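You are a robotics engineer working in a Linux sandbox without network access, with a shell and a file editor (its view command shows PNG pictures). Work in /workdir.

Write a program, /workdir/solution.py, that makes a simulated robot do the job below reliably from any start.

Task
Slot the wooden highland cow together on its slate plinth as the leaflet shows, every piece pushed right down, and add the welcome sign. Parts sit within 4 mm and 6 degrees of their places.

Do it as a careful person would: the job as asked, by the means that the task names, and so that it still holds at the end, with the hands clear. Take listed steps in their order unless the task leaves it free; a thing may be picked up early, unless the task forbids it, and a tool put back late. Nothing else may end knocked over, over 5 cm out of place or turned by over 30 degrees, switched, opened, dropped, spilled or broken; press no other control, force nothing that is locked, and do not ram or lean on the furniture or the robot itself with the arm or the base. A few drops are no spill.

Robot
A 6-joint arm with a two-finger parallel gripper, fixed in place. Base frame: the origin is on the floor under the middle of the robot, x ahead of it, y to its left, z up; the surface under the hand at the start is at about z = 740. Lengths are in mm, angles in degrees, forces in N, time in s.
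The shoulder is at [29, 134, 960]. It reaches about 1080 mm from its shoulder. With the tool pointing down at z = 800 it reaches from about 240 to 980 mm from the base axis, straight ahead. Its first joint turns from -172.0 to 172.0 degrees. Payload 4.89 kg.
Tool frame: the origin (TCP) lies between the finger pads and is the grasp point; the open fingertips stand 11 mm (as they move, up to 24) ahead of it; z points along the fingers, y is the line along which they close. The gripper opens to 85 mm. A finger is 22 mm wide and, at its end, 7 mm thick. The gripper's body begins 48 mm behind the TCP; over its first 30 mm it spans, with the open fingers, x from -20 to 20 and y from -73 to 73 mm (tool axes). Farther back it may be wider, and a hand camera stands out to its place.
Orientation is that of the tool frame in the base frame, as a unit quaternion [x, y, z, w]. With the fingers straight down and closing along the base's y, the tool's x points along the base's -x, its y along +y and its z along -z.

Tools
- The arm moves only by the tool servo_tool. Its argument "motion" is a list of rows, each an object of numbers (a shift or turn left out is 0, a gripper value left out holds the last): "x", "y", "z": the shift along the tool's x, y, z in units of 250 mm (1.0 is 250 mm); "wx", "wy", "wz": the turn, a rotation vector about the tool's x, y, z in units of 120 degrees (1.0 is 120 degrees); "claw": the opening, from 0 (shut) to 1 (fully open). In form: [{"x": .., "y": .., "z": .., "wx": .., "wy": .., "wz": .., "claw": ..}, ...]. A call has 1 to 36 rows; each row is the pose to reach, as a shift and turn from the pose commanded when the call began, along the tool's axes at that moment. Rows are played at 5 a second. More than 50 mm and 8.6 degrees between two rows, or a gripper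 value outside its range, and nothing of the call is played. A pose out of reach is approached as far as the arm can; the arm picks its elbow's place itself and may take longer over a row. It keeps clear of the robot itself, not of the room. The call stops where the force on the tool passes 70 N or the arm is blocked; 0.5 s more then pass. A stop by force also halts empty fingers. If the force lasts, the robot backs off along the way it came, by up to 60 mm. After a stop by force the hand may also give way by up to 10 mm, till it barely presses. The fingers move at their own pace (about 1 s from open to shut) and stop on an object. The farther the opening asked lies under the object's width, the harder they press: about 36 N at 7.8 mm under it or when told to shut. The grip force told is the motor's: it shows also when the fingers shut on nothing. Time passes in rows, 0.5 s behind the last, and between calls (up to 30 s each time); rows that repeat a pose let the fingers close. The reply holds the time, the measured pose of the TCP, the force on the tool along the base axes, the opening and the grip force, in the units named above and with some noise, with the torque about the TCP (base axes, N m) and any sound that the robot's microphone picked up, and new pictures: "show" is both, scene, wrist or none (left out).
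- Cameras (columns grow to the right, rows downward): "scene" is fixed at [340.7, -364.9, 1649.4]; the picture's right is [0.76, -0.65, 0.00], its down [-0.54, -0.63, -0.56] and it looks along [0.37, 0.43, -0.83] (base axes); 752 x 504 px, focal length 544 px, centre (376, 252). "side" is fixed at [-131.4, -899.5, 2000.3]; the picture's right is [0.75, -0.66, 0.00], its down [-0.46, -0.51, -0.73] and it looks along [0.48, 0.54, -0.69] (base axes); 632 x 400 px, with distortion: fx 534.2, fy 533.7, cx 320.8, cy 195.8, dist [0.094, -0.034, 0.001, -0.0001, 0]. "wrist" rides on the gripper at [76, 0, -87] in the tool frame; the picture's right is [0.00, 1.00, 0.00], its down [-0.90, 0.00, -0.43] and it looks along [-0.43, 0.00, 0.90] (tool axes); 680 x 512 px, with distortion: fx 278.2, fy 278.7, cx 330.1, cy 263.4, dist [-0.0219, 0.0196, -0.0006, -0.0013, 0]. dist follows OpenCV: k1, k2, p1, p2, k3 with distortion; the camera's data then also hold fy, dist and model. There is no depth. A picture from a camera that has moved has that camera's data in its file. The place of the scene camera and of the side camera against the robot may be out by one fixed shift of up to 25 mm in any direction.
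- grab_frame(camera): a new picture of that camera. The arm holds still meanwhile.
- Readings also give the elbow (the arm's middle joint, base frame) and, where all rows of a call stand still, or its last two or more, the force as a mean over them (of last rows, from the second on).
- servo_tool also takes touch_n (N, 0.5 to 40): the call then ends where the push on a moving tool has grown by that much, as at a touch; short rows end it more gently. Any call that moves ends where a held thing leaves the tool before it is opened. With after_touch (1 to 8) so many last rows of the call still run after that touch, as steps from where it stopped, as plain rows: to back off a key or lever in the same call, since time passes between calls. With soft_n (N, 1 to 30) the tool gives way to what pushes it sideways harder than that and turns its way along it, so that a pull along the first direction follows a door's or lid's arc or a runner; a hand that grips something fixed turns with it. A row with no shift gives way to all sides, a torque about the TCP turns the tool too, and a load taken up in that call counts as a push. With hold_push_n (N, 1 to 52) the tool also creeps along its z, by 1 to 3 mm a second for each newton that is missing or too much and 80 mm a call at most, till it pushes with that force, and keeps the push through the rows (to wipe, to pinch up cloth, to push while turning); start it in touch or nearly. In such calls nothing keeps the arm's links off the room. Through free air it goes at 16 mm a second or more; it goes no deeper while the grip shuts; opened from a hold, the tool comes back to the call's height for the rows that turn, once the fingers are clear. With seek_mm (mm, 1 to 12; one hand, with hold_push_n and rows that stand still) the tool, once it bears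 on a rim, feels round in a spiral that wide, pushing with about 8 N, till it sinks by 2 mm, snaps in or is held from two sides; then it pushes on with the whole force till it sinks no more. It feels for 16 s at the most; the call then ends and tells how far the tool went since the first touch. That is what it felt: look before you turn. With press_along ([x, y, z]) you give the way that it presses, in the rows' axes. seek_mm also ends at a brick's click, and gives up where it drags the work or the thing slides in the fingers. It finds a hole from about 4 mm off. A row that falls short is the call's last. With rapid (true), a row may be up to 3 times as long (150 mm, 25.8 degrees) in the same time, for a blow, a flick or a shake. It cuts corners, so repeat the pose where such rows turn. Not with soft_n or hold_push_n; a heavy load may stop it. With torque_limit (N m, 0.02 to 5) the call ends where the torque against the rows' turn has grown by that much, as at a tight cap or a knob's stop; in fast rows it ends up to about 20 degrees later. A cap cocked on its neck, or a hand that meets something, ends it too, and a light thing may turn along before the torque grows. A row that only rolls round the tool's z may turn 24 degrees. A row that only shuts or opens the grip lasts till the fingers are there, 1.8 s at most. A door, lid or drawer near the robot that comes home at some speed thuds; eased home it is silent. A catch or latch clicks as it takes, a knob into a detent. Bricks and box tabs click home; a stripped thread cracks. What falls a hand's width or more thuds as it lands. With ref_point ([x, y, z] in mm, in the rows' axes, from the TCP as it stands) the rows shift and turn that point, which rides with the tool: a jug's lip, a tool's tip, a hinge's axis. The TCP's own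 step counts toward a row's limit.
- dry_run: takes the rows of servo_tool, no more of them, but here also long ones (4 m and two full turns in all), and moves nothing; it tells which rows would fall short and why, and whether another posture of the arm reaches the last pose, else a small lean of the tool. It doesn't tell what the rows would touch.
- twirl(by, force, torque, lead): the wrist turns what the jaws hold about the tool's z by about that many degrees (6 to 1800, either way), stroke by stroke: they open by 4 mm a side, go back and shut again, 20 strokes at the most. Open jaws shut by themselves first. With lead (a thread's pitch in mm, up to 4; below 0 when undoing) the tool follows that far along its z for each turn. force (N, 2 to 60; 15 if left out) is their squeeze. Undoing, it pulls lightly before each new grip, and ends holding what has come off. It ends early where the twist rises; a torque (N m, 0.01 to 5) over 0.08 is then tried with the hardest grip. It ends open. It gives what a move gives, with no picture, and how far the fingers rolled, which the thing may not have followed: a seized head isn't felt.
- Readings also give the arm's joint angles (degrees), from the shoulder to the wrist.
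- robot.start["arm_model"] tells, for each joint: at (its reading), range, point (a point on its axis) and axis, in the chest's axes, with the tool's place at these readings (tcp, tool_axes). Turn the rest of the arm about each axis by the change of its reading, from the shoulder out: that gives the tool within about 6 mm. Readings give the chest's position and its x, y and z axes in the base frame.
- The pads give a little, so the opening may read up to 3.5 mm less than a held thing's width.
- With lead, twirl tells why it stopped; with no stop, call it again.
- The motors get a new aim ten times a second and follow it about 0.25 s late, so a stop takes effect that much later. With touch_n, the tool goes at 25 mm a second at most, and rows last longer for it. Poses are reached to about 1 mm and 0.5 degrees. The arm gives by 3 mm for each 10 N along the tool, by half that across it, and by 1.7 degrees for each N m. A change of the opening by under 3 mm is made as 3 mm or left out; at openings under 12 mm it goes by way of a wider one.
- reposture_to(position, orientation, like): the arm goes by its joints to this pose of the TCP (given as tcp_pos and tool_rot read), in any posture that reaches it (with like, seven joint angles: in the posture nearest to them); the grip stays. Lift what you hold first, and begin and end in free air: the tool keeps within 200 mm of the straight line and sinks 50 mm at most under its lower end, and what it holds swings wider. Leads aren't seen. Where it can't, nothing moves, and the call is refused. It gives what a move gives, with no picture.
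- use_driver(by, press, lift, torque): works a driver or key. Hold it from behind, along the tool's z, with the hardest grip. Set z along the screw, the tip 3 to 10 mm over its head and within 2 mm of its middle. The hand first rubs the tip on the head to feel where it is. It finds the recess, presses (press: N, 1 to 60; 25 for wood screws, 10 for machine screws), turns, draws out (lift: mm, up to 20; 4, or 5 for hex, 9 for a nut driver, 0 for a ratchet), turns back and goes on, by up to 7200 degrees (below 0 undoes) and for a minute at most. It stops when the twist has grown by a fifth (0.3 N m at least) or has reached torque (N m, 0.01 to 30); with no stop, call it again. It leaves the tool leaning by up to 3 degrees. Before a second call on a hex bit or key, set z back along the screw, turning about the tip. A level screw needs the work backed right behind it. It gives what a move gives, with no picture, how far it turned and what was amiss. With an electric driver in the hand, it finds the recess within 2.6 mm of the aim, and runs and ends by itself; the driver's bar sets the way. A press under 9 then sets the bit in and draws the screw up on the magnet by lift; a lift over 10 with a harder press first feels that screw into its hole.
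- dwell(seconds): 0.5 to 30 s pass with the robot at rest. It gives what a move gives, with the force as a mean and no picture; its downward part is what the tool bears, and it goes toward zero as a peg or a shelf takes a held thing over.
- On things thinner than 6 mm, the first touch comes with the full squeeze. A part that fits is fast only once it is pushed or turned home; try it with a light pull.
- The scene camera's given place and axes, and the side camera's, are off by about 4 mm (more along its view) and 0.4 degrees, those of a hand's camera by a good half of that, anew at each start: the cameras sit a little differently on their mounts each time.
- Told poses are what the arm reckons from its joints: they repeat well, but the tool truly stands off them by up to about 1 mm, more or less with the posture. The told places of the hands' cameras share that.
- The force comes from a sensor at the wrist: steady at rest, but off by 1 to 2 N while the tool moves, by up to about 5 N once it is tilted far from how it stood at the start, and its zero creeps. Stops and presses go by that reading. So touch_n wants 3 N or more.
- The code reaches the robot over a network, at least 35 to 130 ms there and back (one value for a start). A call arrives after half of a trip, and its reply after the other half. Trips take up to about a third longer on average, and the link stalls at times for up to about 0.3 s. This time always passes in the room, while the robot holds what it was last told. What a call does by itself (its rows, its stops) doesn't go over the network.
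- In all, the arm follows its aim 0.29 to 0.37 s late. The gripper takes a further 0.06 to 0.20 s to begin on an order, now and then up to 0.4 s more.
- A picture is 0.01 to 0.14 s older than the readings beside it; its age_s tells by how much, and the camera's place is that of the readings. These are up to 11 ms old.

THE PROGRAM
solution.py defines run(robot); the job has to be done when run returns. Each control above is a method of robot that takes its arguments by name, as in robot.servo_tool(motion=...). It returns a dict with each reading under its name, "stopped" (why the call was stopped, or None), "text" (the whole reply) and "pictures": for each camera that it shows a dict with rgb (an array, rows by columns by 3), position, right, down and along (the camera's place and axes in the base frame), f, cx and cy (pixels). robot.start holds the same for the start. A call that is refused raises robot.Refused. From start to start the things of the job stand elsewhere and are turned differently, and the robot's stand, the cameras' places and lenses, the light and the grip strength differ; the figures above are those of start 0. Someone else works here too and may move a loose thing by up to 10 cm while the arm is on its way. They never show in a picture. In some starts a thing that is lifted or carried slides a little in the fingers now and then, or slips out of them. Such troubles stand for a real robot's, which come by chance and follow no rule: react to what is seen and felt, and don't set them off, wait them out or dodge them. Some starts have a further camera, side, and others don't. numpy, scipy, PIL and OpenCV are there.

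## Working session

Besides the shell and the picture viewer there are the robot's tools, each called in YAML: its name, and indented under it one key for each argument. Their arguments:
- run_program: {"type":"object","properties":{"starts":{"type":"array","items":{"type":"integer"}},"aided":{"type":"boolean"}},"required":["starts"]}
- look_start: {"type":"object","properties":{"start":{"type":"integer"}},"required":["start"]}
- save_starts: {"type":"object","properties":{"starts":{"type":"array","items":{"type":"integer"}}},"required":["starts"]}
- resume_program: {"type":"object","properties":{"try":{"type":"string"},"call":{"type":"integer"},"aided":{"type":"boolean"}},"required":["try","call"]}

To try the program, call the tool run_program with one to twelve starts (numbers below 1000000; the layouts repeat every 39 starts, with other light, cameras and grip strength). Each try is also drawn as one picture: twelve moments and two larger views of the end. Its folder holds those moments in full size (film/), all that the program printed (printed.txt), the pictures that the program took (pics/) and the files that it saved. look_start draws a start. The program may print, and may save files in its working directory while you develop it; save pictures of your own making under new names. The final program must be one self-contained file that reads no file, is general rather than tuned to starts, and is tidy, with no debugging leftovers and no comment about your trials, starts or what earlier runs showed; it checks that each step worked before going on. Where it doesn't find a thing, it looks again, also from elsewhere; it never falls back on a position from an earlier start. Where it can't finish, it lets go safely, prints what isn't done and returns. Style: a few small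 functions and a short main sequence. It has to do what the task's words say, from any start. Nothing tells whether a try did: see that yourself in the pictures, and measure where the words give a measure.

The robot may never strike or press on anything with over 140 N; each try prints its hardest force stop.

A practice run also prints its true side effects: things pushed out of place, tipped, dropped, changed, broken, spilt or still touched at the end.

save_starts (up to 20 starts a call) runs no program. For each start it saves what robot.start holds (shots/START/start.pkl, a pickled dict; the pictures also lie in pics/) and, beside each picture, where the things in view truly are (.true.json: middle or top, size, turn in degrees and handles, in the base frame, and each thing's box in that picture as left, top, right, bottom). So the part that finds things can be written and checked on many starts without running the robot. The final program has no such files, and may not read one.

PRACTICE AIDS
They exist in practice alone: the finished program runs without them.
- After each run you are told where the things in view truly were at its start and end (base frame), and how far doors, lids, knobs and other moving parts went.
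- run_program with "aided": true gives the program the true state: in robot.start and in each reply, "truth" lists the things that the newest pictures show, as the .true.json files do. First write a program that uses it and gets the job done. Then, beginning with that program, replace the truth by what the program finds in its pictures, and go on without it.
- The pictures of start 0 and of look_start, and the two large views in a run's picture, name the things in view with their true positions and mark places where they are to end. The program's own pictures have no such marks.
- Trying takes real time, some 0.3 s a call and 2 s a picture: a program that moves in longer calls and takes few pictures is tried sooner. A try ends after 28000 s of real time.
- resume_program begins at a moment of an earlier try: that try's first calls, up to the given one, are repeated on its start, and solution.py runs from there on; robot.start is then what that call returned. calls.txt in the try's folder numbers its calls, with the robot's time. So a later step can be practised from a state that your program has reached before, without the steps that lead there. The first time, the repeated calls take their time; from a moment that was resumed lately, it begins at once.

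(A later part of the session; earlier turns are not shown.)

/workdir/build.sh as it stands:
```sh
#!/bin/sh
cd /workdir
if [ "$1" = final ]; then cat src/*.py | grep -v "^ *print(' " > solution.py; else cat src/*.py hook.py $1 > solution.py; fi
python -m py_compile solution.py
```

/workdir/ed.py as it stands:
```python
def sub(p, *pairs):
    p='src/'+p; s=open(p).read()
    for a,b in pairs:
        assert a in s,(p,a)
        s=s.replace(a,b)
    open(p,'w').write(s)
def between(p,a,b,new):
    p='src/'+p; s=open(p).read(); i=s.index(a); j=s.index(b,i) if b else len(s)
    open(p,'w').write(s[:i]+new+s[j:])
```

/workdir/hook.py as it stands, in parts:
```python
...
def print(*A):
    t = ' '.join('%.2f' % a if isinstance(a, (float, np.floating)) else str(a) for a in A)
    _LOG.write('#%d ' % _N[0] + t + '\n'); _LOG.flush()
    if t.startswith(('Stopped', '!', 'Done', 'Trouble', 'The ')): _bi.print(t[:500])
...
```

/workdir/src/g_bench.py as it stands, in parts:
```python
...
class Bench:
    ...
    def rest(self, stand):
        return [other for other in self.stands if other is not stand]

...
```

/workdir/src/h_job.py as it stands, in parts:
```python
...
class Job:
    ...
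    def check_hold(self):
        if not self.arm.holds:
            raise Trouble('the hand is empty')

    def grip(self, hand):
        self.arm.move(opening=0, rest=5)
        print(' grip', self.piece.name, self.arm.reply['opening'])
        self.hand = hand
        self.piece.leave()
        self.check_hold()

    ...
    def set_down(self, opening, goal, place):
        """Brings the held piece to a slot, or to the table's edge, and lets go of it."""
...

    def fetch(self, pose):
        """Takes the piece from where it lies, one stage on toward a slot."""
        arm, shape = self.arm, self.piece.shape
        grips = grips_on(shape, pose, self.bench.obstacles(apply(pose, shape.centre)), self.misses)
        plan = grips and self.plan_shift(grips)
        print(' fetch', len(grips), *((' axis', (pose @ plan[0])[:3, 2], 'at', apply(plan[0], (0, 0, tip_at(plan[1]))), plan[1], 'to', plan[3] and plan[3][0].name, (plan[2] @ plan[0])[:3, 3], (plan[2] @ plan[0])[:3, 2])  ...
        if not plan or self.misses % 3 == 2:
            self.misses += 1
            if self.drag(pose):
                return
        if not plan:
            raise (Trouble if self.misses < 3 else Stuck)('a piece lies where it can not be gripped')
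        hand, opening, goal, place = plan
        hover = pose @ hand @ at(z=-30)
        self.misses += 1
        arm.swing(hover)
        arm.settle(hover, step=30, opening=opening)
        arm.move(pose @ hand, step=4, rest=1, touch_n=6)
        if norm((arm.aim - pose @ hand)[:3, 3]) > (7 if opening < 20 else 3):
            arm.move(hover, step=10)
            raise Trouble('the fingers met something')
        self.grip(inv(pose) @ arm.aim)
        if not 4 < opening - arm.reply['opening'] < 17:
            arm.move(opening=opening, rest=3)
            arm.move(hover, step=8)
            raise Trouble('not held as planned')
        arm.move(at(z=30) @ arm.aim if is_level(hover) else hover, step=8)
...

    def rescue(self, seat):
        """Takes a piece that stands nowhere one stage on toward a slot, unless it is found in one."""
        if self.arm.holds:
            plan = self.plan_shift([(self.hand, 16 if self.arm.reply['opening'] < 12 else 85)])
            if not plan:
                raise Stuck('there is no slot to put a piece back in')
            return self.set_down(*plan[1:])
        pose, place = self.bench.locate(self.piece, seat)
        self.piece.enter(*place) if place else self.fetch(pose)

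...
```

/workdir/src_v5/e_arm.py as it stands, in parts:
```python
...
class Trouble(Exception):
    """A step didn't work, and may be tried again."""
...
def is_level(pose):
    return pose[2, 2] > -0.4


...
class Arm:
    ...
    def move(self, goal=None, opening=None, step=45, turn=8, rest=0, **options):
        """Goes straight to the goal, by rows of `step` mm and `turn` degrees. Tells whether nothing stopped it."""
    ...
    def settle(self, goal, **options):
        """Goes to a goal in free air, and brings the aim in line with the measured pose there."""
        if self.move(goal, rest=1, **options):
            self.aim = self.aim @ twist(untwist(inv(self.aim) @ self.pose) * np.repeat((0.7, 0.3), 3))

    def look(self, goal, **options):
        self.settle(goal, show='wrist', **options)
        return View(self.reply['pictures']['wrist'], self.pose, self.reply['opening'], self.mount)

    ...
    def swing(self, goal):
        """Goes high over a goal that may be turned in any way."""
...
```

```bash
cd /workdir && cat src/g_bench.py && cat mk6.py hook.py && cat x6.py | head -80; cat ed.py; ls runs | tail -30
```

```text
# ---------------------------------------------------------------- the bench

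def rack(count):
    slots = RACK_PITCH * (np.arange(count) - (count - 1) / 2)
    return Stand('rack', holder(100, RACK_PITCH * count - 2, slots), [at(0, y, FOOT) for y in slots], X)


class Bench:
    """What is known of the things on the table, and the ways to look at them."""

    def __init__(self, arm):
        self.arm, self.edge, self.first_scan = arm, None, []
        self.plinth = Stand('plinth', PLINTH)
        self.racks = [rack(6), rack(7)]
        self.holders = [Stand("backbone's holder", holder(170, 44, [0])),
                        Stand("sign's holder", holder(120, 44, [0]), way=-Y)]
        self.stands = [self.plinth, *self.racks, *self.holders]
        for name, stand, x in zip(LONG, self.holders, (5, 0)):
            Piece(name, stand, at(x, 0, FOOT))

    def things(self, but=None):
        return [thing for stand in self.stands if stand is not but for thing in stand.things(but)]

    def skyline(self):
        return max(pose[2, 3] + shape.points[:, 2].max() for shape, pose in self.things())

    def obstacles(self, near):
        """Points all through the things, the table and the place of the leaflet, round about a point."""
        table = level_grid(near[:2], (200, 200), TABLE)[::2, ::2].reshape(-1, 3)
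        inward = apply(inv(self.edge), table)[:, 0]
        front = [table[np.abs(inward + 2) < 4] - (0, 0, depth) for depth in (6, 12, 20, 40)]
        leaflet = [(175 + 0.4 * z, y, 120 + z) for y in range(-300, 301, 20) for z in range(0, 150, 20)]
        points = np.vstack([shape.body(pose) for shape, pose in self.things()] + [apply(self.plinth.pose, leaflet)])
        return np.vstack([points[norm(points - near, axis=1) < 380], table[inward > -6], *front])

    def scan(self, shift=0):
        """Views of the whole table, from three rows of places."""
        self.arm.unwind()
        self.arm.move(opening=85)
        views = [self.arm.look(leaned(at(x, y, HIGH) @ at(shift, shift) @ rz(yaw) @ DOWN))
                 for x, first, last, yaw in ((830, -390, 480, 90), (960, 420, -450, 0), (650, -510, 360, -90))
                 for y in np.linspace(first, last, 6)]
        self.arm.unwind()
        return views

    def find_plinth(self, views):
        """Finds the plinth, and calibrates the camera on it. Tells whether that worked."""
        plinth = self.plinth
        if not (arrange(views[:6], [plinth], []) or arrange(views, [plinth], [])):      # one row's views agree best
            return False
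        near = [self.arm.look(leaned(plinth.pose @ at(z=z) @ rz(yaw) @ DOWN))
                for z, yaw in ((280, 90), (170, 90), (170, 0), (170, -90), (280, 0))]
        return calibrate(near, plinth, self.arm.mount)

    def find_edge(self, views):
        """The table's front edge, before the plinth."""
        fits = [fit(views, self.plinth.pose @ at(x), [(RIM, np.eye(4))], [15 * X, 2 * RZ])
                for x in range(-330, -120, 20)]
        self.edge = max(fits, key=lambda found: found[1])[0]
        print(' edge', untwist(inv(self.plinth.pose) @ self.edge), sorted({round(float(f[1]), 2) for f in fits})[-3:])

    def survey(self, names):
        """Finds the stands, and which of the named pieces is where in the racks."""
        self.first_scan = self.scan()
        for shift in 0, -60, 30:
            views = self.scan(shift) if shift else self.first_scan
            if (self.find_plinth(views) and arrange(views, self.racks, [self.plinth])
                    and arrange(views, self.holders, [self.plinth, *self.racks])):
                break
        else:
            raise Stuck('the kit was not found')
        print(' plinth', self.plinth.pose[:2, 3], yaw_of(self.plinth.pose), 'mount', untwist(self.arm.mount))
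        self.find_edge(views)
        for view in self.first_scan:
            view.slopes.clear()     # from now on these views are only compared with
        views = [view for stand in self.racks for view in self.follow(stand, sides=(-130, 0, 130), height=980)]
        identify(views, self.racks, names)

    def rest(self, stand):
        return [other for other in self.stands if other is not stand]

    def search(self, views, stand):
        """The stand's pose and its score: about where it was, unless the views show it plainly better nearby."""
        known, others, yaws = stand.pose, self.things(but=stand), yaw_of(stand.pose) + np.arange(-44, 45, 2.0)
        nearby = candidates(views, stand.shape, known[:2, 3], (250, 250), yaws, 5, self.rest(stand))
        fits = placings(views, stand, [known], others) + placings(views, stand, nearby, others)
        print(' follow', stand.name, untwist(inv(known) @ fits[0][0])[[0, 1, 5]], fits[0][1], max([s for p, s in fits if norm(p[:3, 3] - fits[0][0][:3, 3]) > 5] + [0.]))
        return max(fits, key=lambda found: found[1] + 0.05 * (found is fits[0]))

    def follow(self, stand, point=(0, 0, 20), turn=0, sides=(-70, 70), height=CLEAR):
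        """Looks at a point of the stand, and measures anew where it is, even if it has been moved."""
        for _ in range(4):
            known = stand.pose
            views = self.arm.look_at(apply(known, point), yaw_of(known) + turn, sides, height)
            pose, score = self.search(views, stand)
            if score < 0.25:
                if height == HIGH and not self.arm.holds:
                    arrange(self.scan(), [stand], self.rest(stand))
                sides, height = (-150, 0, 150), HIGH
                continue
            stand.pose = pose
            if norm(pose[:3, 3] - known[:3, 3]) < 20:
                return views
            print(f'The {stand.name} has been moved')
        raise Trouble(f'the {stand.name} was not found')

    def stays(self, stand, view):
        pose, score = placings([view], stand, [stand.pose], self.things(but=stand))[0]
        print(' stays', stand.name, untwist(inv(stand.pose) @ pose)[[0, 1, 5]], score)
        return score > 0.22 and norm((inv(stand.pose) @ pose)[:2, 3] / (7 if stand in self.holders else 4, 3)) < 1

    def measure(self, piece):
        """The pose in which the piece stands in its slot, and the colour seen there."""
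        stand, (x, z, _) = piece.stand, GRIPS[piece.name]
        views = self.follow(stand, apply(piece.local, (x, 0, z)), yaw_of(piece.slot) + 180 * (piece.name in LONG))
        pose, score = fit_in_slot(views, piece.shape, stand.pose @ piece.slot, self.things(piece))
        print(' measure', piece.name, untwist(inv(stand.pose @ piece.slot) @ pose)[[0, 3]], score)
        if score < 0.2:
            raise Trouble('not seen in its slot')
        piece.local = inv(stand.pose) @ pose
        return pose, np.median(piece.colours(views, pose, self.things(piece)), axis=0)

    def is_seated(self, piece, views):
        pose = self.plinth.pose @ piece.slot
        found, score = fit(views, pose, [(piece.shape, np.eye(4))], [3 * X, 3 * Y, 8 * Z], self.things(piece))
        print(' seat', piece.name, untwist(inv(pose) @ found)[:3], score)
        return score > 0.25 and np.abs((inv(pose) @ found)[:3, 3]).max() < 5

    def refit(self, views):
        """Measures anew the stands and the pieces in them, which a falling piece may have shifted."""
        for stand in self.stands[1:]:
            pose, score = self.search(views, stand)
            stand.pose = pose if score > 0.3 else stand.pose
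            for piece in stand.pieces:
                pose, score = fit(views, stand.pose @ piece.local, [(piece.shape, np.eye(4))], [15 * X, 5 * RX],
                                  self.things(piece))
                piece.local = inv(stand.pose) @ pose if score > 0.3 else piece.local

    def align(self, views, shape, pose):
        """Brings a piece that reaches into a slot in line with that slot, so that a grip won't jam it there."""
        body = apply(pose, shape.face)
        for stand in self.stands[1:] if abs(pose[2, 1]) < 0.25 else ():
            inside = body[stand.covers(stand.pose, body) & (body[:, 2] < TABLE + 16)]
            for slot in (stand.pose @ slot for slot in stand.slots or [at(z=FOOT)]) if len(inside) > 10 else ():
                local = inv(slot) @ pose
                if abs(local[1, 1]) > 0.96 and abs(apply(inv(slot), inside)[:, 1].mean()) < 12:
                    local = squared(local, shape.centre, Y, 0)
                    found, _ = fit(views, slot, [(shape, local)], [4 * X, 4 * Z, 4 * RX, 4 * RY], self.things())
                    return found @ local
        return pose

    def locate(self, piece, seat):
        """Looks all over the table for a piece that went astray. Gives its pose, and its place (stand, slot)
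        if it stands where it was taken from, or in its seat."""
        places = piece.home, (self.plinth, seat)
        for again in False, True:
            views = self.scan()
            for stand, slot in places if again else ():
                views += self.arm.look_at((stand.pose @ slot)[:3, 3], 0, (-110, 110), 990)
            self.refit(views)
            things, slots = self.things(), [stand.pose @ slot for stand, slot in places]
            for view in views:
                view.ignore(things)
            found = [(*fit_in_slot(views, piece.shape, slot, things), place) for slot, place in zip(slots, places)]
            found = [(pose, score + 0.06, place) for pose, score, place in found
                     if place is piece.home or norm(pose[:3, 3] - slots[1][:3, 3]) < 4]
            for view, before in zip(views, self.first_scan):
                view.compare(before)
            space = EdgeSpace(views, things)
            found += [(*fit_freely(views, piece.shape, pose, things), None)
                      for pose in guesses(space, piece.shape, slots)]
            found = [(pose, score * piece.likeness(views, pose, things), place) for pose, score, place in found]
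            pose, score, place = max(found, key=lambda item: item[1])
            print(' locate', piece.name, *['%s %.2f %s |' % (np.int32(apply(p, piece.shape.centre)), s, c and c[0].name) for p, s, c in sorted([f for f in found if f[2] or f[0] is pose] + sorted([f for f in found if norm(f[0][:3, 3] - pose[:3, 3]) > 25], key=lambda f: -f[1])[:1], key=lambda f: -f[1])], 'up %.2f' % pose[2, 1])
            if score > 0.23:
                return pose if place else self.align(views, piece.shape, pose), place
        raise Stuck('a piece is lost')

    def free_slots(self, piece):
        """Where the piece could be stood, as (stand, slot), the nearest to the robot first."""
        free = [(rack, slot @ rz(180 * (piece.name in LONG))) for rack in self.racks for slot in rack.slots
                if all(norm(other.slot[:3, 3] - slot[:3, 3]) > 10 for other in rack.pieces)]
        return sorted(free + [piece.home], key=lambda place: norm((place[0].pose @ place[1])[:2, 3]))

    def ledges(self, shape):
        """Poses in which the shape lies over the table's edge within a level hand's reach, first with its top out."""
        places = [self.edge @ at(y=y) for y in sorted(range(-440, 441, 40), key=abs)]
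        places = [place for place in places if reachable(place @ at(-70) @ ry(90))]
        for angle, place, face in itertools.product((0, 60, -60, 120, -120, 180), places, (90, -90)):
            turned = rz(face) @ rx(-face) @ ry(angle) @ at(*-shape.centre)
            inward = max(6, -35 - apply(turned, shape.face)[:, 0].min())
            yield place @ at(inward, 0, THICK / 2) @ turned
import sys
old='[[0.16715894,-0.15453154,0.97374425,838.77980646],[-0.11658153,-0.98380955,-0.13611577,-380.89179894],[0.97901308,-0.09076761,-0.18246808,785.27999552],[0,0,0,1]]'
open('x6.py','w').write('''

ST = %s
POSE = %s
_m2 = Arm.move
def _m3(self, *a, **k):
    k['show'] = k.get('show', 'scene')
    ok = _m2(self, *a, **k); r = self.reply
    print(' mv', _sys._getframe(1).f_code.co_name, r['tcp_pos'], r['opening'], r['contact_force'], [(t['name'][:9], t['centre'], t['yaw'], t['tilt']) for t in r.get('truth', []) if t['centre'][1] < -250 and t['name'][:9] in ('pair of l', 'slotted h', 'cow tail')])
    return ok
Arm.move = _m3
def run(robot):
    job = Job(robot); b = job.bench; job.arm.mount[:] = ST['mount']; b.edge = np.array(ST['edge'])
    for x, (pose, ps) in zip(b.stands, ST['stands']):
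        x.pose = np.array(pose); x.pieces = []
        for n, s, l in ps: Piece(n, x, np.array(s)).local = np.array(l)
    job.piece = Piece('legs', b.racks[1], np.array(ST['home'])); job.piece.leave()
    try: job.fetch(np.array(POSE))
    except Trouble as t: print('! ', t)
''' % (open('/tmp/st302.txt').read(), old if sys.argv[1]=='old' else "ST['pose']"))


# ---- dev hook
import pickle as _pk, builtins as _bi, sys as _sys
np.set_printoptions(suppress=True, precision=2, linewidth=200)
_LOG = open('log.txt', 'w'); _OUT = open('data.pkl', 'wb'); _N = [0]; _TRUTH = [None]
def print(*A):
    t = ' '.join('%.2f' % a if isinstance(a, (float, np.floating)) else str(a) for a in A)
    _LOG.write('#%d ' % _N[0] + t + '\n'); _LOG.flush()
    if t.startswith(('Stopped', '!', 'Done', 'Trouble', 'The ')): _bi.print(t[:500])
_move, _look = Arm.move, Arm.look
def _m(self, goal=None, *a, **k):
    ok = _move(self, goal, *a, **k); _N[0] += 1; r = self.reply
    if not ok:
        print('  stop', _sys._getframe(1).f_code.co_name, r['tcp_pos'], r['opening'], r['contact_force'], (r['stopped'] or 'OUT OF REACH')[:70])
    return ok
def _l(self, goal, **k):
    v = _look(self, goal, **k); r = self.reply; c = dict(r['pictures']['wrist']); c['rgb'] = cv2.imencode('.png', c['rgb'])[1]
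    f = _sys._getframe(1); tags = []
    while f and f.f_code.co_name != 'run':
        if not f.f_code.co_name.startswith('<'): tags.append(f.f_code.co_name)
        f = f.f_back
    _pk.dump(dict(tag=' '.join(tags), cam=c, truth=r.get('truth'), tcp=r['tcp_pos'], rot=r['tool_rot'], opening=r['opening'], call=_N[0], mount=self.mount), _OUT); _OUT.flush()
    return v
Arm.move, Arm.look = _m, _l
_locate = Bench.locate
def _loc(self, piece, seat):
    _pk.dump(dict(state=dict(stands=[(s.name, s.pose, [(p.name, p.slot, p.local) for p in s.pieces]) for s in self.stands], edge=self.edge, name=piece.name, home=(self.stands.index(piece.home[0]), piece.home[1]), seat=seat), call=_N[0]), _OUT)
    return _locate(self, piece, seat)
Bench.locate = _loc


ST = {'stands': [([[0.9999997874596529, -0.000651982092396086, 0.0, 839.6689027914316], [0.0006519820923960861, 0.9999997874596529, 0.0, -100.16337603605989], [0.0, 0.0, 1.0, 740.0], [0.0, 0.0, 0.0, 1.0]], [('legs', [[1.0, 0.0, 0.0, 0.0], [0.0, 1.0, 0.0, 38.0], [0.0, 0.0, 1.0, 6.0], [0.0, 0.0, 0.0, 1.0]], [[1.0, 0.0, 0.0, 0.0], [0.0, 1.0, 0.0, 38.0], [0.0, 0.0, 1.0, 6.0], [0.0, 0.0, 0.0, 1.0]])]), ([[0.9717986773787551, -0.23581206636833169, 0.0, 742.7220544376494], [0.23581206636833166, 0.971798677378755, 0.0, 169.46790279629246], [0.0, 0.0, 1.0, 740.0], [0.0, 0.0, 0.0, 1.0]], [('medium rib', [[1.0, 0.0, 0.0, 0.0], [0.0, 1.0, 0.0, -85.0], [0.0, 0.0, 1.0, 6.0], [0.0, 0.0, 0.0, 1.0]], [[1.0, -1.4602023467669898e-17, -5.36882583998072e-20, 0.18317991582057402], [-1.8922218570134804e-18, 0.9999989487563511, 0.0014499952387937057, -85.0], [0.0, -0.0014499952387937059, 0.9999989487563512, 6.0], [0.0, 0.0, 0.0, 1.0]]), ('muzzle', [[1.0, 0.0, 0.0, 0.0], [0.0, 1.0, 0.0, -51.0], [0.0, 0.0, 1.0, 6.0], [0.0, 0.0, 0.0, 1.0]], [[1.0, -2.148047125401155e-17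, 1.606514243532451e-19, 0.3769038032787648], [-1.8922218570134804e-18, 0.9999943090766246, -0.0033736944681237993, -51.0], [0.0, 0.0033736944681237997, 0.9999943090766246, 6.0], [0.0, 0.0, 0.0, 1.0]]), ('small rib', [[1.0, 0.0, 0.0, 0.0], [0.0, 1.0, 0.0, -17.0], [0.0, 0.0, 1.0, 6.0], [0.0, 0.0, 0.0, 1.0]], [[1.0, -1.1509664715131505e-17, 8.340237792704429e-20, -0.06459353729246686], [-1.8922218570134804e-18, 0.999998755922528, -0.0015773881565217267, -16.99999999999998], [0.0, 0.0015773881565217269, 0.999998755922528, 6.0], [0.0, 0.0, 0.0, 1.0]]), ('face', [[1.0, 0.0, 0.0, 0.0], [0.0, 1.0, 0.0, 17.0], [0.0, 0.0, 1.0, 6.0], [0.0, 0.0, 0.0, 1.0]], [[1.0, -1.3711872817522937e-17, 6.2378220509330955e-21, -0.39065110422575344], [-1.8922218570134804e-18, 0.9999999823417666, -0.00018792675766079247, 17.000000000000007], [0.0, 0.00018792675766079247, 0.9999999823417667, 6.0], [0.0, 0.0, 0.0, 1.0]]), ('large rib', [[1.0, 0.0, 0.0, 0.0], [0.0, 1.0, 0.0, 85.0], [0.0, 0.0, 1.0, 6.0], [0.0, 0.0, 0.0, 1.0]], [[1.0, -3.5797079687382527e-17, -1.2138943858218682e-20, -0.16217005779719784], [-1.8922218570134804e-18, 0.9999998153279479, -0.0006077368427315161, 85.00000000000003], [0.0, 0.0006077368427315161, 0.9999998153279479, 6.0], [0.0, 0.0, 0.0, 1.0]])]), ([[0.9971557739921979, 0.07536817892201288, 0.0, 795.7648405929444], [-0.07536817892201288, 0.9971557739921979, 0.0, -381.7478510890526], [0.0, 0.0, 1.0, 740.0], [0.0, 0.0, 0.0, 1.0]], [('large rib', [[1.0, 0.0, 0.0, 0.0], [0.0, 1.0, 0.0, -102.0], [0.0, 0.0, 1.0, 6.0], [0.0, 0.0, 0.0, 1.0]], [[1.0, -1.0946491039677426e-17, -2.5609572816462055e-21, 0.29782903100169733], [-6.1416482083288e-18, 0.999999820150405, 0.0005997492458134972, -102.0], [0.0, -0.0005997492458134971, 0.9999998201504049, 6.0], [0.0, 0.0, 0.0, 1.0]]), ('fringe', [[1.0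, 0.0, 0.0, 0.0], [0.0, 1.0, 0.0, -68.0], [0.0, 0.0, 1.0, 6.0], [0.0, 0.0, 0.0, 1.0]], [[1.0, -1.4498543332163374e-17, -1.7368945535068282e-20, -0.9985832784032027], [-6.1416482083288e-18, 0.9999957352416294, 0.0029205305259770924, -68.0], [0.0, -0.0029205305259770924, 0.9999957352416293, 6.0], [0.0, 0.0, 0.0, 1.0]]), ('small rib', [[1.0, 0.0, 0.0, 0.0], [0.0, 1.0, 0.0, -34.0], [0.0, 0.0, 1.0, 6.0], [0.0, 0.0, 0.0, 1.0]], [[1.0, -2.7947676986199222e-18, 9.62331815281063e-21, 0.28420205528243514], [-6.1416482083288e-18, 0.9999976563871178, 0.002164998908040156, -34.0], [0.0, -0.002164998908040156, 0.9999976563871178, 6.0], [0.0, 0.0, 0.0, 1.0]]), ('horns', [[1.0, 0.0, 0.0, 0.0], [0.0, 1.0, 0.0, 34.0], [0.0, 0.0, 1.0, 6.0], [0.0, 0.0, 0.0, 1.0]], [[1.0, -7.650736521846193e-18, -1.9813015669630995e-21, -1.4096700341686983], [-6.1416482083288e-18, 0.9999999651863023, 0.00026387003260690376, 34.00000000000006], [0.0, -0.0002638700326069037, 0.9999999651863023, 6.0], [0.0, 0.0, 0.0, 1.0]]), ('medium rib', [[1.0, 0.0, 0.0, 0.0], [0.0, 1.0, 0.0, 68.0], [0.0, 0.0, 1.0, 6.0], [0.0, 0.0, 0.0, 1.0]], [[1.0, -4.944373808412933e-18, 2.8461110880923285e-21, -0.009451046221329307], [-6.1416482083288e-18, 0.9999995094797467, -0.0009904747679816944, 68.00000000000003], [0.0, 0.0009904747679816944, 0.9999995094797467, 6.0], [0.0, 0.0, 0.0, 1.0]]), ('tail', [[1.0, 0.0, 0.0, 0.0], [0.0, 1.0, 0.0, 102.0], [0.0, 0.0, 1.0, 6.0], [0.0, 0.0, 0.0, 1.0]], [[1.0, -3.718344990077856e-18, 3.0443168345942616e-20, -0.031134954680510418], [-6.1416482083288e-18, 0.9999973494137065, -0.00230242601646919, 102.00000000000003], [0.0, 0.0023024260164691895, 0.9999973494137065, 6.0], [0.0, 0.0, 0.0, 1.0]])]), ([[-0.14001107709734611, -0.9901499372771989, 0.0, 955.6111696657788], [0.9901499372771989, -0.14001107709734614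, 0.0, 146.2230216359056], [0.0, 0.0, 1.0, 740.0], [0.0, 0.0, 0.0, 1.0]], [('backbone', [[1.0, 0.0, 0.0, 5.0], [0.0, 1.0, 0.0, 0.0], [0.0, 0.0, 1.0, 6.0], [0.0, 0.0, 0.0, 1.0]], [[0.9999999999999998, 3.473050861218925e-17, -3.4076451070014104e-21, 5.0069628929071825], [2.5891948565411152e-17, 0.999998951551709, -0.0014480661182855845, -1.1368683772161603e-13], [0.0, 0.0014480661182855845, 0.9999989515517089, 6.0], [0.0, 0.0, 0.0, 1.0]])]), ([[0.1022879270603927, 0.9947548341062171, 0.0, 986.3532328813905], [-0.9947548341062172, 0.10228792706039272, 0.0, -295.8541621885689], [0.0, 0.0, 1.0, 740.0], [0.0, 0.0, 0.0, 1.0]], [('sign', [[1.0, 0.0, 0.0, 0.0], [0.0, 1.0, 0.0, 0.0], [0.0, 0.0, 1.0, 6.0], [0.0, 0.0, 0.0, 1.0]], [[1.0, 1.621530550975957e-17, 4.797479690722847e-20, -0.25555811003670215], [-1.0789254646292253e-17, 0.9999981376935815, 0.0019299247055499943, 0.0], [0.0, -0.0019299247055499938, 0.9999981376935814, 6.0], [0.0, 0.0, 0.0, 1.0]])])], 'edge': [[0.9999992301290949, 0.0012408630937942105, 0.0, 607.1057194914314], [-0.0012408630937942105, 0.9999992301290948, 0.0, -100.31500309914898], [0.0, 0.0, 1.0, 740.0], [0.0, 0.0, 0.0, 1.0]], 'mount': [[0.9999991294901025, -0.0006122421150082004, 0.0011688364427387236, -0.3551728646487596], [0.0006150300247957952, 0.9999969635709066, -0.002386333387316061, -2.06769395623865], [-0.0011673718798495668, 0.0023870501794955945, 0.9999964696109355, -0.09893465197076615], [0.0, 0.0, 0.0, 1.0]], 'pose': [[0.12155129888707873, -0.07512767563117488, 0.9897378844452296, 837.9618953017759], [-0.02384232546193694, -0.9970647626744852, -0.07275571633923704, -385.5177510703485], [0.992298744539434, -0.014754086615234637, -0.12298573735862986, 783.5711849512815], [0.0, 0.0, 0.0, 1.0]], 'home': [[1.0, 0.0, 0.0, 0.0], [0.0, 1.0, 0.0, 0.0],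 [0.0, 0.0, 1.0, 6.0], [0.0, 0.0, 0.0, 1.0]]}
POSE = [[0.16715894,-0.15453154,0.97374425,838.77980646],[-0.11658153,-0.98380955,-0.13611577,-380.89179894],[0.97901308,-0.09076761,-0.18246808,785.27999552],[0,0,0,1]]
_m2 = Arm.move
def _m3(self, *a, **k):
    k['show'] = k.get('show', 'scene')
    ok = _m2(self, *a, **k); r = self.reply
    print(' mv', _sys._getframe(1).f_code.co_name, r['tcp_pos'], r['opening'], r['contact_force'], [(t['name'][:9], t['centre'], t['yaw'], t['tilt']) for t in r.get('truth', []) if t['centre'][1] < -250 and t['name'][:9] in ('pair of l', 'slotted h', 'cow tail')])
    return ok
Arm.move = _m3
def run(robot):
    job = Job(robot); b = job.bench; job.arm.mount[:] = ST['mount']; b.edge = np.array(ST['edge'])
    for x, (pose, ps) in zip(b.stands, ST['stands']):
        x.pose = np.array(pose); x.pieces = []
        for n, s, l in ps: Piece(n, x, np.array(s)).local = np.array(l)
    job.piece = Piece('legs', b.racks[1], np.array(ST['home'])); job.piece.leave()
    try: job.fetch(np.array(POSE))
    except Trouble as t: print('! ', t)
def sub(p, *pairs):
    p='src/'+p; s=open(p).read()
    for a,b in pairs:
        assert a in s,(p,a)
        s=s.replace(a,b)
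    open(p,'w').write(s)
def between(p,a,b,new):
    p='src/'+p; s=open(p).read(); i=s.index(a); j=s.index(b,i) if b else len(s)
    open(p,'w').write(s[:i]+new+s[j:])
042_start173
042_start174
043_start165
043_start173
043_start197
043_start205
043_start214
043_start215
043_start216
043_start217
043_start220
043_start227
043_start229
043_start233
044_start300
044_start301
044_start302
044_start303
044_start304
044_start305
044_start306
044_start307
044_start308
044_start309
044_start310
044_start311
045_start302
046_start302
047_start302
048_start302
```

```bash
cd /workdir && for f in $(grep -l -E "grip [a-z ]+ (7\.[3-9]|8\.|9\.)" runs/*/log.txt runs/*/files/log.txt 2>/dev/null); do echo == $f; grep -n -B3 -A8 -E "grip [a-z ]+ (7\.[3-9]|8\.|9\.)[0-9]*$" $f | cut -c1-200 | head -40; done; ls runs/048_start302
```

```text
== runs/014_start10/log.txt
== runs/035_start100/log.txt
121-#296  measure sign [ 0.13 -0.19] 0.70
122-#298  stays sign's holder [-0.21  0.07  0.2 ] 0.61
123-#300  tip 34 tilt -0.00
124:#301  grip sign 8.00
125-#304  stays plinth [0.64 0.33 0.02] 0.61
126-#307   stop slot_sign [761.6, -137.5, 811.0] 6.00 [-0.4, 1.2, -0.3] stopped in row 10: the force on the tool changed by as much as was ask
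127-#307  sign slid 3.74
128-#310   stop slot_sign [768.7, -137.5, 810.1] 6.00 [0.1, 0.5, -0.1] stopped in row 7: the force on the tool changed by as much as was aske
129-#311  sign wedge [-58.89   0.25  16.32] [0.8, 1.4, 0.0]
130-#319   stop press_sign [769.2, -137.9, 801.6] 0.00 [-1.5, 2.4, -0.9] stopped in row 8: the force on the tool changed by as much as was aske
131-#319  sign press 0.02 [-1.5, 2.4, -0.9]
132-#324  seat sign [ 0.21 -0.71  1.25] 0.61
== runs/040_start123/log.txt
20-#65 ! Trouble: the sign is not in its slot
21-#87  locate sign [ 786 -100  784] 0.41 None | [777 -99 783] 0.40 None | [784 -98 764] 0.37 plinth | [ 888 -412  764] 0.15 sign's holder | up 0.35
22-#87  fetch 150  axis [ 0.31  0.58 -0.76] at [-34.38  -0.    19.39] 16 to None [575.55 213.77 743.  ] [ 0.86 -0.5  -0.  ]
23:#93  grip sign 8.60
24-#95   stop rise [769.6, -166.2, 854.7] 0.00 [-0.6, -2.7, 1.8] stopped in row 1: the held thing left the tool; the commanded pose is 
25-#100 ! Trouble: the sign is not in the hand
26-#123  locate sign [ 780 -113  814] 0.33 None | [768 -94 780] 0.33 None | [ 885 -412  764] 0.13 sign's holder | up -0.14
27-#123  fetch 150  axis [-0.14  0.03 -0.99] at [ 0.51  0.   17.03] 16 to sign's holder [ 887.35 -409.28  786.33] [ 0.02 -0.26 -0.97]
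28-#129  grip sign 0.00
29-#129 ! Trouble: the sign is not in the hand
30-#151  locate sign [ 777 -111  772] 0.43 None | [879 -30 765] 0.35 None | [ 885 -416  764] 0.13 sign's holder | up 0.08
31-#151  fetch 0
--
44-#215  fetch dragged [ 728.9 -112.7  799.3] [0.8, -0.1, -0.5] None
45-#238  locate sign [ 770 -112  775] 0.36 None | [762 -68 763] 0.27 None | [ 885 -416  764] 0.14 sign's holder | up -0.32
46-#238  fetch 150  axis [-0.31 -0.12 -0.94] at [-1.56 -0.   24.76] 16 to sign's holder [ 887.06 -407.18  794.05] [ 0.02 -0.26 -0.97]
47:#244  grip sign 9.00
48-#249   stop swing [881.3, -405.1, 1032.5] 5.90 [0.8, 0.1, -0.6] OUT OF REACH
49-#250  stays sign's holder [ 0.51 -0.   -0.14] 0.51
50-#252   stop lower [897.2, -406.3, 813.7] 5.90 [0.0, 0.8, -0.6] stopped in row 9: the force on the tool changed by as much as was aske
51-#256   stop lower [887.2, -406.9, 799.4] 5.90 [0.8, 0.8, 1.0] stopped in row 9: the force on the tool changed by as much as was aske
52-#257  insert sign [0. 0. 0.] 4.95 [-0.2, 2.2, 4.8]
53-#263  follow sign's holder [ 0.68  0.36 -0.2 ] 0.75 0.39
54-#263  measure sign [ 0.44 -0.05] 0.72
55-#265  stays sign's holder [-0.61 -0.02 -0.23] 0.60
== runs/040_start124/log.txt
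18-#60 ! Trouble: the sign is not in its slot
19-#82  locate sign [784 -97 785] 0.43 None | [780 -97 778] 0.41 None | [781 -96 764] 0.34 plinth | [ 848 -341  764] 0.19 sign's holder | up -0.35
20-#82  fetch 150  axis [ 0.25 -0.63 -0.73] at [-31.2    0.    16.02] 16 to None [571.36 134.53 743.  ] [ 0.97 -0.26 -0.  ]
21:#88  grip sign 9.10
22-#124  locate sign [628 114 750] 0.68 None | [628 114 750] 0.64 None | [ 848 -337  764] 0.18 sign's holder | up 0.97
23-#124  fetch 150  axis [ 0.26  0.01 -0.97] at [ 0.   -0.59 19.  ] 50.00 to None [611.99 141.33 762.86] [-0.  0. -1.]
24-#130  grip sign 38.10
25-#162  locate sign [610 142 743] 0.70 None | [610 142 743] 0.68 None | [ 848 -343  764] 0.18 sign's holder | up -1.00
26-#162  fetch 150  axis [ 1. -0. -0.] at [-0.    0.   27.58] 16 to sign's holder [ 849.42 -345.37  797.7 ] [ 0. -0. -1.]
27-#170  grip sign 5.90
28-#178  stays sign's holder [0.05 0.54 0.04] 0.59
29-#180   stop lower [859.3, -345.6, 811.6] 5.90 [-0.5, -1.3, 1.7] stopped in row 11: the force on the tool changed by as much as was ask
== runs/043_start217/log.txt
133-#317  measure sign [ 0.05 -0.03] 0.60
134-#319  stays sign's holder [-0.3   0.26  0.11] 0.49
135-#321  tip 34 x 38.00 tilt -0.00
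136:#322  grip sign 9.20
137-#325  stays plinth [0.1  0.15 0.38] 0.55
138-#328   stop slot_sign [761.0, -137.6, 810.9] 6.00 [1.1, -0.5, 0.3] stopped in row 10: the force on the tool changed by as much as was ask
139-#328  sign slid 3.64
140-#331   stop slot_sign [768.0, -137.2, 810.0] 6.00 [1.4, -0.3, 0.5] stopped in row 7: the force on the tool changed by as much as was aske
141-#332  sign wedge [-58.45  -0.21  18.52] [2.1, 1.4, 4.9]
142-#335   stop slot_sign [766.5, -136.9, 809.1] 6.00 [1.9, -0.4, -0.2] stopped in row 7: the force on the tool changed by as much as was aske
143-#336  sign wedge [-59.93   0.26  17.55] [4.0, 0.8, 2.8]
144-#344   stop press_end [768.4, -137.0, 801.6] 0.00 [2.8, 0.0, 1.9] stopped in row 13: the force on the tool changed by as much as was ask
== runs/043_start229/log.txt
133-#318  measure sign [-0.15 -0.2 ] 0.67
134-#320  stays sign's holder [-0.56 -0.33  0.14] 0.53
135-#322  tip 29 x 38.00 tilt -0.00
136:#323  grip sign 7.70
137-#326  stays plinth [0.23 1.03 0.14] 0.57
138-#329   stop slot_sign [810.7, -87.2, 810.2] 6.00 [-0.9, 1.1, 1.8] stopped in row 11: the force on the tool changed by as much as was ask
139-#329  sign slid 2.94
140-#332   stop slot_sign [817.2, -86.7, 808.8] 6.00 [-0.9, 1.7, 0.7] stopped in row 7: the force on the tool changed by as much as was aske
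141-#333  sign wedge [-58.5    0.85  17.69] [1.1, 3.4, 3.9]
142-#341   stop press_end [817.8, -88.0, 801.7] 0.00 [-0.2, 3.2, 1.4] stopped in row 13: the force on the tool changed by as much as was ask
143-#341  sign press -38 0.12 [-0.2, 3.2, 1.4]
144-#345   stop press_end [817.5, -11.9, 801.5] 0.00 [-0.8, 2.4, 1.9] stopped in row 13: the force on the tool changed by as much as was ask
== runs/043_start233/log.txt
142-#348  measure sign [-0.16 -0.23] 0.65
143-#350  stays sign's holder [-0.69  0.34  0.04] 0.59
144-#352  tip 34 x 38.00 tilt -0.00
145:#353  grip sign 7.60
146-#356  stays plinth [0.23 0.29 0.39] 0.63
147-#359   stop slot_sign [862.1, -88.9, 810.0] 6.00 [-0.6, -0.6, 1.0] stopped in row 11: the force on the tool changed by as much as was ask
148-#359  sign slid 2.74
149-#362   stop slot_sign [869.0, -88.9, 808.8] 6.00 [-0.9, -0.3, 1.0] stopped in row 7: the force on the tool changed by as much as was aske
150-#363  sign wedge [-58.79   0.11  15.64] [0.2, -0.1, 0.6]
151-#371   stop press_end [869.4, -88.8, 801.9] 0.00 [-1.1, 0.0, 0.7] stopped in row 13: the force on the tool changed by as much as was ask
152-#371  sign press -38 0.32 [-1.1, 0.0, 0.7]
153-#375   stop press_end [869.8, -12.6, 801.8] 0.00 [-1.2, -0.1, 0.9] stopped in row 13: the force on the tool changed by as much as was ask
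calls.txt
film
film.png
pics
printed.txt
solution.py
```

```bash
cd /workdir && for r in 046 047 048; do echo == $r; cat runs/${r}_start302/log.txt 2>/dev/null | cut -c1-220 | head -30; done
```

```text
== 046
#0  fetch 52  axis [ 0.09  0.08 -0.99] at [26.74  0.   40.57] 16 to None [580.94 223.09 743.  ] [ 0.71  0.71 -0.  ]
#1  mv unwind [650.7, 360.2, 1035.0] 85.10 [-0.1, -0.3, 0.0] [('cow tail', [803.0, -280.0, 778.0], -4.0, 0), ('pair of l', [883.0, -390.0, 776.0], 174.0, 99)]
#2  mv swing [872.8, -392.5, 1037.6] 85.10 [0.2, 0.6, -1.1] [('cow tail', [803.0, -280.0, 778.0], -4.0, 0), ('pair of l', [883.0, -390.0, 776.0], 174.0, 99), ('slotted h', [796.0, -382.0, 749.0], -94.0, 0)]
#3  mv swing [874.0, -392.3, 1037.2] 85.10 [0.3, 0.5, -0.4] [('cow tail', [803.0, -280.0, 778.0], -4.0, 0), ('pair of l', [883.0, -390.0, 776.0], 174.0, 99), ('slotted h', [796.0, -382.0, 749.0], -94.0, 0)]
#4  mv settle [877.7, -394.7, 859.6] 16.00 [0.4, 0.1, 0.5] [('cow tail', [803.0, -280.0, 778.0], -4.0, 0), ('pair of l', [883.0, -390.0, 776.0], 174.0, 99), ('slotted h', [796.0, -382.0, 749.0], -94.0, 0)]
#5  mv fetch [880.7, -391.9, 829.5] 16.00 [-0.2, 0.2, 0.7] [('cow tail', [803.0, -280.0, 778.0], -4.0, 0), ('pair of l', [883.0, -390.0, 776.0], 174.0, 99), ('slotted h', [796.0, -382.0, 749.0], -94.0, 0)]
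#6  mv grip [880.7, -392.1, 829.5] 6.50 [-0.4, -0.6, 0.8] [('cow tail', [803.0, -280.0, 778.0], -4.0, 0), ('pair of l', [883.0, -391.0, 776.0], 173.0, 99), ('slotted h', [796.0, -382.0, 749.0], -94.0, 0)]
#6  grip legs 6.50
#7  mv fetch [878.1, -394.7, 858.9] 6.10 [0.4, 0.2, -0.4] [('cow tail', [803.0, -279.0, 778.0], -4.0, 0), ('pair of l', [881.0, -392.0, 805.0], 158.0, 99), ('slotted h', [796.0, -381.0, 749.0], -94.0, 0)]
#8  mv rise [874.0, -392.1, 1036.4] 6.10 [0.3, 0.2, -0.9] [('cow tail', [803.0, -279.0, 778.0], -4.0, 0), ('pair of l', [884.0, -393.0, 983.0], -153.0, 90), ('slotted h', [796.0, -381.0, 749.0], -94.0, 0)]
#9  mv unwind [870.1, -390.4, 1036.6] 6.10 [0.2, 0.1, -1.1] [('cow tail', [803.0, -279.0, 778.0], -4.0, 0), ('pair of l', [882.0, -395.0, 984.0], -24.0, 114), ('slotted h', [796.0, -381.0, 749.0], -94.0, 0)]
#10  mv turn_over [670.0, 60.5, 1080.9] 6.10 [0.1, 0.0, -0.6] [('cow tail', [803.0, -279.0, 778.0], -4.0, 0)]
#11  mv turn_over [670.6, 60.2, 1080.2] 6.10 [-3.2, 0.8, 3.7] [('cow tail', [803.0, -279.0, 778.0], -4.0, 0)]
#12  mv swing [670.0, 59.4, 1080.0] 6.10 [-0.5, 0.5, 1.8] [('cow tail', [803.0, -279.0, 778.0], -4.0, 0)]
#13  mv swing [580.8, 223.0, 1034.9] 6.10 [-0.2, 0.3, 1.5] [('cow tail', [803.0, -279.0, 778.0], -4.0, 0)]
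#14  mv settle [580.8, 223.7, 758.1] 6.10 [0.0, 0.6, 2.5] [('cow tail', [803.0, -279.0, 778.0], -4.0, 0)]
#15   stop _m3 [581.1, 222.5, 749.1] 6.10 [-0.4, 0.9, 4.1] stopped in row 6: the force on the tool changed by as much as was aske
#15  mv lower [581.1, 222.5, 749.1] 6.10 [-0.4, 0.9, 4.1] [('cow tail', [803.0, -279.0, 778.0], -4.0, 0)]
#16  mv lower [581.1, 222.5, 748.3] 6.10 [-2.6, 1.0, 16.0] [('cow tail', [803.0, -279.0, 778.0], -4.0, 0)]
#17  mv set_down [580.9, 222.8, 749.4] 16.30 [0.3, 1.6, 4.6] [('cow tail', [803.0, -279.0, 778.0], -4.0, 0)]
#18  mv set_down [559.6, 201.6, 745.3] 16.00 [0.0, 1.2, 2.2] [('cow tail', [803.0, -279.0, 778.0], -4.0, 0)]
#19  mv rise [558.9, 201.4, 1034.6] 16.00 [-0.2, 0.9, 1.7] [('cow tail', [803.0, -279.0, 778.0], -4.0, 0)]
#20  mv turn_over [669.7, 58.7, 1079.2] 16.00 [-0.4, 0.7, 2.0] [('cow tail', [803.0, -279.0, 778.0], -4.0, 0)]
#21  mv turn_over [670.1, 59.5, 1080.0] 16.00 [1.4, 1.2, -1.3] [('cow tail', [803.0, -279.0, 778.0], -4.0, 0)]
#22  mv unwind [670.0, 59.7, 1080.4] 16.00 [0.0, 0.3, -0.2] [('cow tail', [803.0, -279.0, 778.0], -4.0, 0)]
== 047
== 048
```

```bash
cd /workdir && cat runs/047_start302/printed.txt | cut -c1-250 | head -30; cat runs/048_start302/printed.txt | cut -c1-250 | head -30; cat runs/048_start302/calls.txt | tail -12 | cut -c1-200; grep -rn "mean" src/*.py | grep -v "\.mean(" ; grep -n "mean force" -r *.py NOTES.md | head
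```

```text
[891.6, -400.0, 838.1] [0.967, -0.114, 0.193, -0.117] 6.1 [1.6, 0.1, -2.2] None
[0.7, 0.3, -2.1] [('cow tail', [804.0, -272.0, 814.0], -11.0, 15), ('medium ri', [796.0, -307.0, 820.0], -11.0, 15), ('pair of h', [791.0, -339.0, 809.0], -11.0, 15), ('pair of l', [873.0, -387.0, 801.0], 106.0, 97), ('small rib', [780.0, -405.0, 798
start 812.1 8.4 [2.4, -0.8, 2.3] [('mean force', [1.71, -0.78, 1.63])] [(749.0, 0)]
dwell 812.1 8.4 [2.0, -0.7, 2.2] [('mean force', [2.11, -0.74, 2.31])] [(749.0, 0)]
up 815.7 8.0 [1.3, -1.2, -1.3] [('mean force', [1.57, -0.63, -0.95])] [(753.0, 2)]
dwell 815.8 8.0 [1.2, -0.7, -1.0] [('mean force', [1.21, -0.96, -1.22])] [(753.0, 2)]
up 820.1 7.2 [2.0, 0.3, -0.4] [('mean force', [2.0, 0.19, -0.57])] [(757.0, 4)]
dwell 820.1 7.2 [2.0, 0.3, -0.3] [('mean force', [2.14, 0.39, -0.33])] [(757.0, 4)]
down 812.5 8.4 [0.1, 1.4, 3.1] [('mean force', [-0.2, 1.0, 2.04])] [(750.0, 0)]
open 811.4 16.0 [0.8, -0.3, 0.4] [('mean force', [0.71, 0.24, 0.82])] [(749.0, 0)]
move -30 838.9 16.0 [0.9, 0.4, 0.1] [('mean force', [0.73, 0.47, 0.17])] [(749.0, 0)]
dwell 838.9 16.0 [0.7, 0.3, 0.2] [('mean force', [0.94, 0.29, 0.1])] [(749.0, 0)]
move -30 865.6 16.0 [0.7, 0.0, 0.1] [('mean force', [0.66, 0.35, 0.06])] [(749.0, 0)]
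dwell 865.5 16.0 [0.7, 0.2, -0.2] [('mean force', [0.78, 0.32, 0.01])] [(749.0, 0)]
move 30 838.7 16.0 [1.0, 0.3, 0.6] [('mean force', [0.9, 0.35, 0.55])] [(749.0, 0)]
dwell 838.7 16.0 [0.7, 0.4, 0.7] [('mean force', [0.82, 0.42, 0.57])] [(749.0, 0)]
move -10 847.7 16.0 [0.9, 0.5, 0.1] [('mean force', [0.96, 0.32, 0.0])] [(749.0, 0)]
dwell 847.6 16.0 [0.9, 0.5, -0.1] [('mean force', [0.97, 0.22, -0.02])] [(749.0, 0)]
move 10 838.2 16.0 [0.7, -0.1, 0.5] [('mean force', [0.91, 0.16, 0.58])] [(749.0, 0)]
dwell 838.2 16.0 [1.1, 0.1, 0.6] [('mean force', [0.87, 0.14, 0.59])] [(749.0, 0)]
clock: 260.5
tcp_pos: [890.8, -399.6, 838.2]
tool_rot: [0.968, -0.114, 0.19, -0.115]
contact_force: [1.1, 0.1, 0.6]
mean force: [0.87, 0.14, 0.59]
moment: [-0.03, 0.17, 0.01]
opening: 16.0
grasp_force: 0.0
joint angles: [-40.1, 62.5, 0.0, 45.3, 119.5, 66.9, 155.8]
elbow: [352.8, -237.0, 1156.0]
chest position: [-0.1, 0.2, 960.0]
chest axes: [[1.0, 0.0, 0.0], [0.0, 1.0, 0.0], [0.0, 0.0, 1.0]]
90 242.3 s servo_tool
91 244.0 s servo_tool
92 245.8 s servo_tool
93 247.3 s dwell
94 249.0 s servo_tool
95 250.6 s dwell
96 252.3 s servo_tool
97 253.9 s dwell
98 255.6 s servo_tool
99 257.2 s dwell
100 258.9 s servo_tool
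101 260.5 s dwell
arm.py:12:KNOWN=('clock','tcp_pos','tool_rot','contact_force','mean force','moment','opening','grasp_force','joint angles','elbow','chest position','chest axes',"joints allow a turn about the tool's z of",'pictures','stops so far')
arm.py:52:        print(tag,'#%d'%s.n,r['tcp_pos'],'e',np.round(r['tcp_pos']-s.p,1),np.round(e,1),'F',r.get('mean force',r['contact_force']),r['opening'],'touch' if r['stopped'] else '')
base.py:34:        print(tag,r['tcp_pos'],'e',np.round(r['tcp_pos']-s.p,1),np.round(e,2),'F',r.get('mean force',r['contact_force']),'M',r['moment'],r['opening'],(r['stopped'] or '')[:40],[l for l in r['text'].split('\n') if l.split(':')[0] not in KNOWN and not l.startswith('stopped in')])
base.py:35:KNOWN=('clock','tcp_pos','tool_rot','contact_force','mean force','moment','opening','grasp_force','joint angles','elbow','chest position','chest axes',"joints allow a turn about the tool's z of",'pictures')
```

```bash
cd /workdir && cp -r src src_v6 && python - <<'EOF'
from ed import *
between('h_job.py', "        hand, opening, goal, place = plan\n", "    def rescue(", '''        hand, opening, goal, place = plan
        self.misses += 1
        self.take(pose, hand, opening)
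        self.misses -= 1
        self.set_down(opening, goal, place)

''')
sub('h_job.py', ("    def fetch(self, pose):\n", '''    def take(self, pose, hand, opening):
        """Grips the piece where it lies and lifts it a little. Lets go again if a rack comes up with it."""
        arm, hover = self.arm, pose @ hand @ at(z=-30)
        arm.swing(hover)
        arm.settle(hover, step=30, opening=opening)
        empty = arm.load()
        arm.move(pose @ hand, step=4, rest=1, touch_n=6)
        if norm((arm.aim - pose @ hand)[:3, 3]) > (7 if opening < 20 else 3):
            arm.move(hover, step=10)
            raise Trouble('the fingers met something')
        self.grip(inv(pose) @ arm.aim)
        if 4 < opening - arm.reply['opening'] < 17:
            arm.move(at(z=30) @ arm.aim if is_level(hover) else hover, step=8)
            self.check_hold()
            load = arm.load() - empty
            print(' load', load, arm.reply['opening'], hover[2, 2])
            if is_level(hover) or load < 1.8:
                return
            arm.move(pose @ self.hand, step=4)
        arm.move(opening=opening, rest=3)
        arm.move(hover, step=8)
        raise Trouble('not held as planned')

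    def fetch(self, pose):
'''))
sub('e_arm.py', ("    def look(self, goal, **options):\n", '''    def load(self):
        """The downward force on the tool at rest."""
        self.reply = self.robot.dwell(seconds=0.5)
        return -self.reply['mean force'][2]

    def look(self, goal, **options):
'''))
EOF
python mk6.py old && ./build.sh x6.py && echo ok
```

```text
ok
```

resume_program:
  try: "044_start302"
  call: 78
  aided: true

```text
start 302: the program ran to its end; ended at 260 s after 27 calls; force stops 0; side effects: none; picture: runs/049_start302/film.png
truly, at the start (base frame, mm): large rib middle [723.0, 252.0, 794.0], turned 14.0 degrees; pair of legs middle [731.0, 219.0, 790.0], turned 14.0 degrees; cow face middle [739.0, 186.0, 780.0], turned 14.0 degrees; small rib middle [747.0, 153.0, 783.0], turned 14.0 degrees; cow muzzle middle [755.0, 120.0, 767.0], turned 14.0 degrees; medium rib middle [763.0, 87.0, 789.0], turned 14.0 degrees; cow tail middle [803.0, -280.0, 778.0], turned -4.0 degrees; medium rib middle [801.0, -314.0, 789.0], turned -4.0 degrees; pair of horns middle [798.0, -348.0, 783.0], turned -4.0 degrees; pair of legs middle [796.0, -382.0, 790.0], turned -4.0 degrees; small rib middle [793.0, -415.0, 783.0], turned -4.0 degrees; cow fringe middle [791.0, -449.0, 769.0], turned -4.0 degrees; large rib middle [788.0, -483.0, 794.0], turned -4.0 degrees; cow backbone middle [951.0, 181.0, 783.0], turned -82.0 degrees; welcome sign middle [987.0, -296.0, 765.0], turned -84.0 degrees
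truly, at the end (base frame, mm): large rib middle [723.0, 252.0, 794.0], turned 14.0 degrees; pair of legs middle [840.0, -62.0, 791.0], turned 0.0 degrees; cow face middle [739.0, 186.0, 780.0], turned 14.0 degrees; small rib middle [747.0, 153.0, 783.0], turned 14.0 degrees; cow muzzle middle [755.0, 120.0, 767.0], turned 14.0 degrees; medium rib middle [763.0, 87.0, 789.0], turned 14.0 degrees; cow tail middle [803.0, -279.0, 778.0], turned -4.0 degrees; medium rib middle [801.0, -312.0, 789.0], turned -4.0 degrees; pair of horns middle [798.0, -346.0, 783.0], turned -4.0 degrees; pair of legs middle [619.0, 259.0, 743.0], turned 32.0 degrees; small rib middle [794.0, -414.0, 783.0], turned -4.0 degrees; cow fringe middle [791.0, -448.0, 769.0], turned -4.0 degrees; large rib middle [789.0, -482.0, 794.0], turned -4.0 degrees; cow backbone middle [951.0, 181.0, 783.0], turned -82.0 degrees; welcome sign middle [987.0, -296.0, 765.0], turned -84.0 degrees; slotted holder middle [743.0, 170.0, 749.0], turned -76.0 degrees
```

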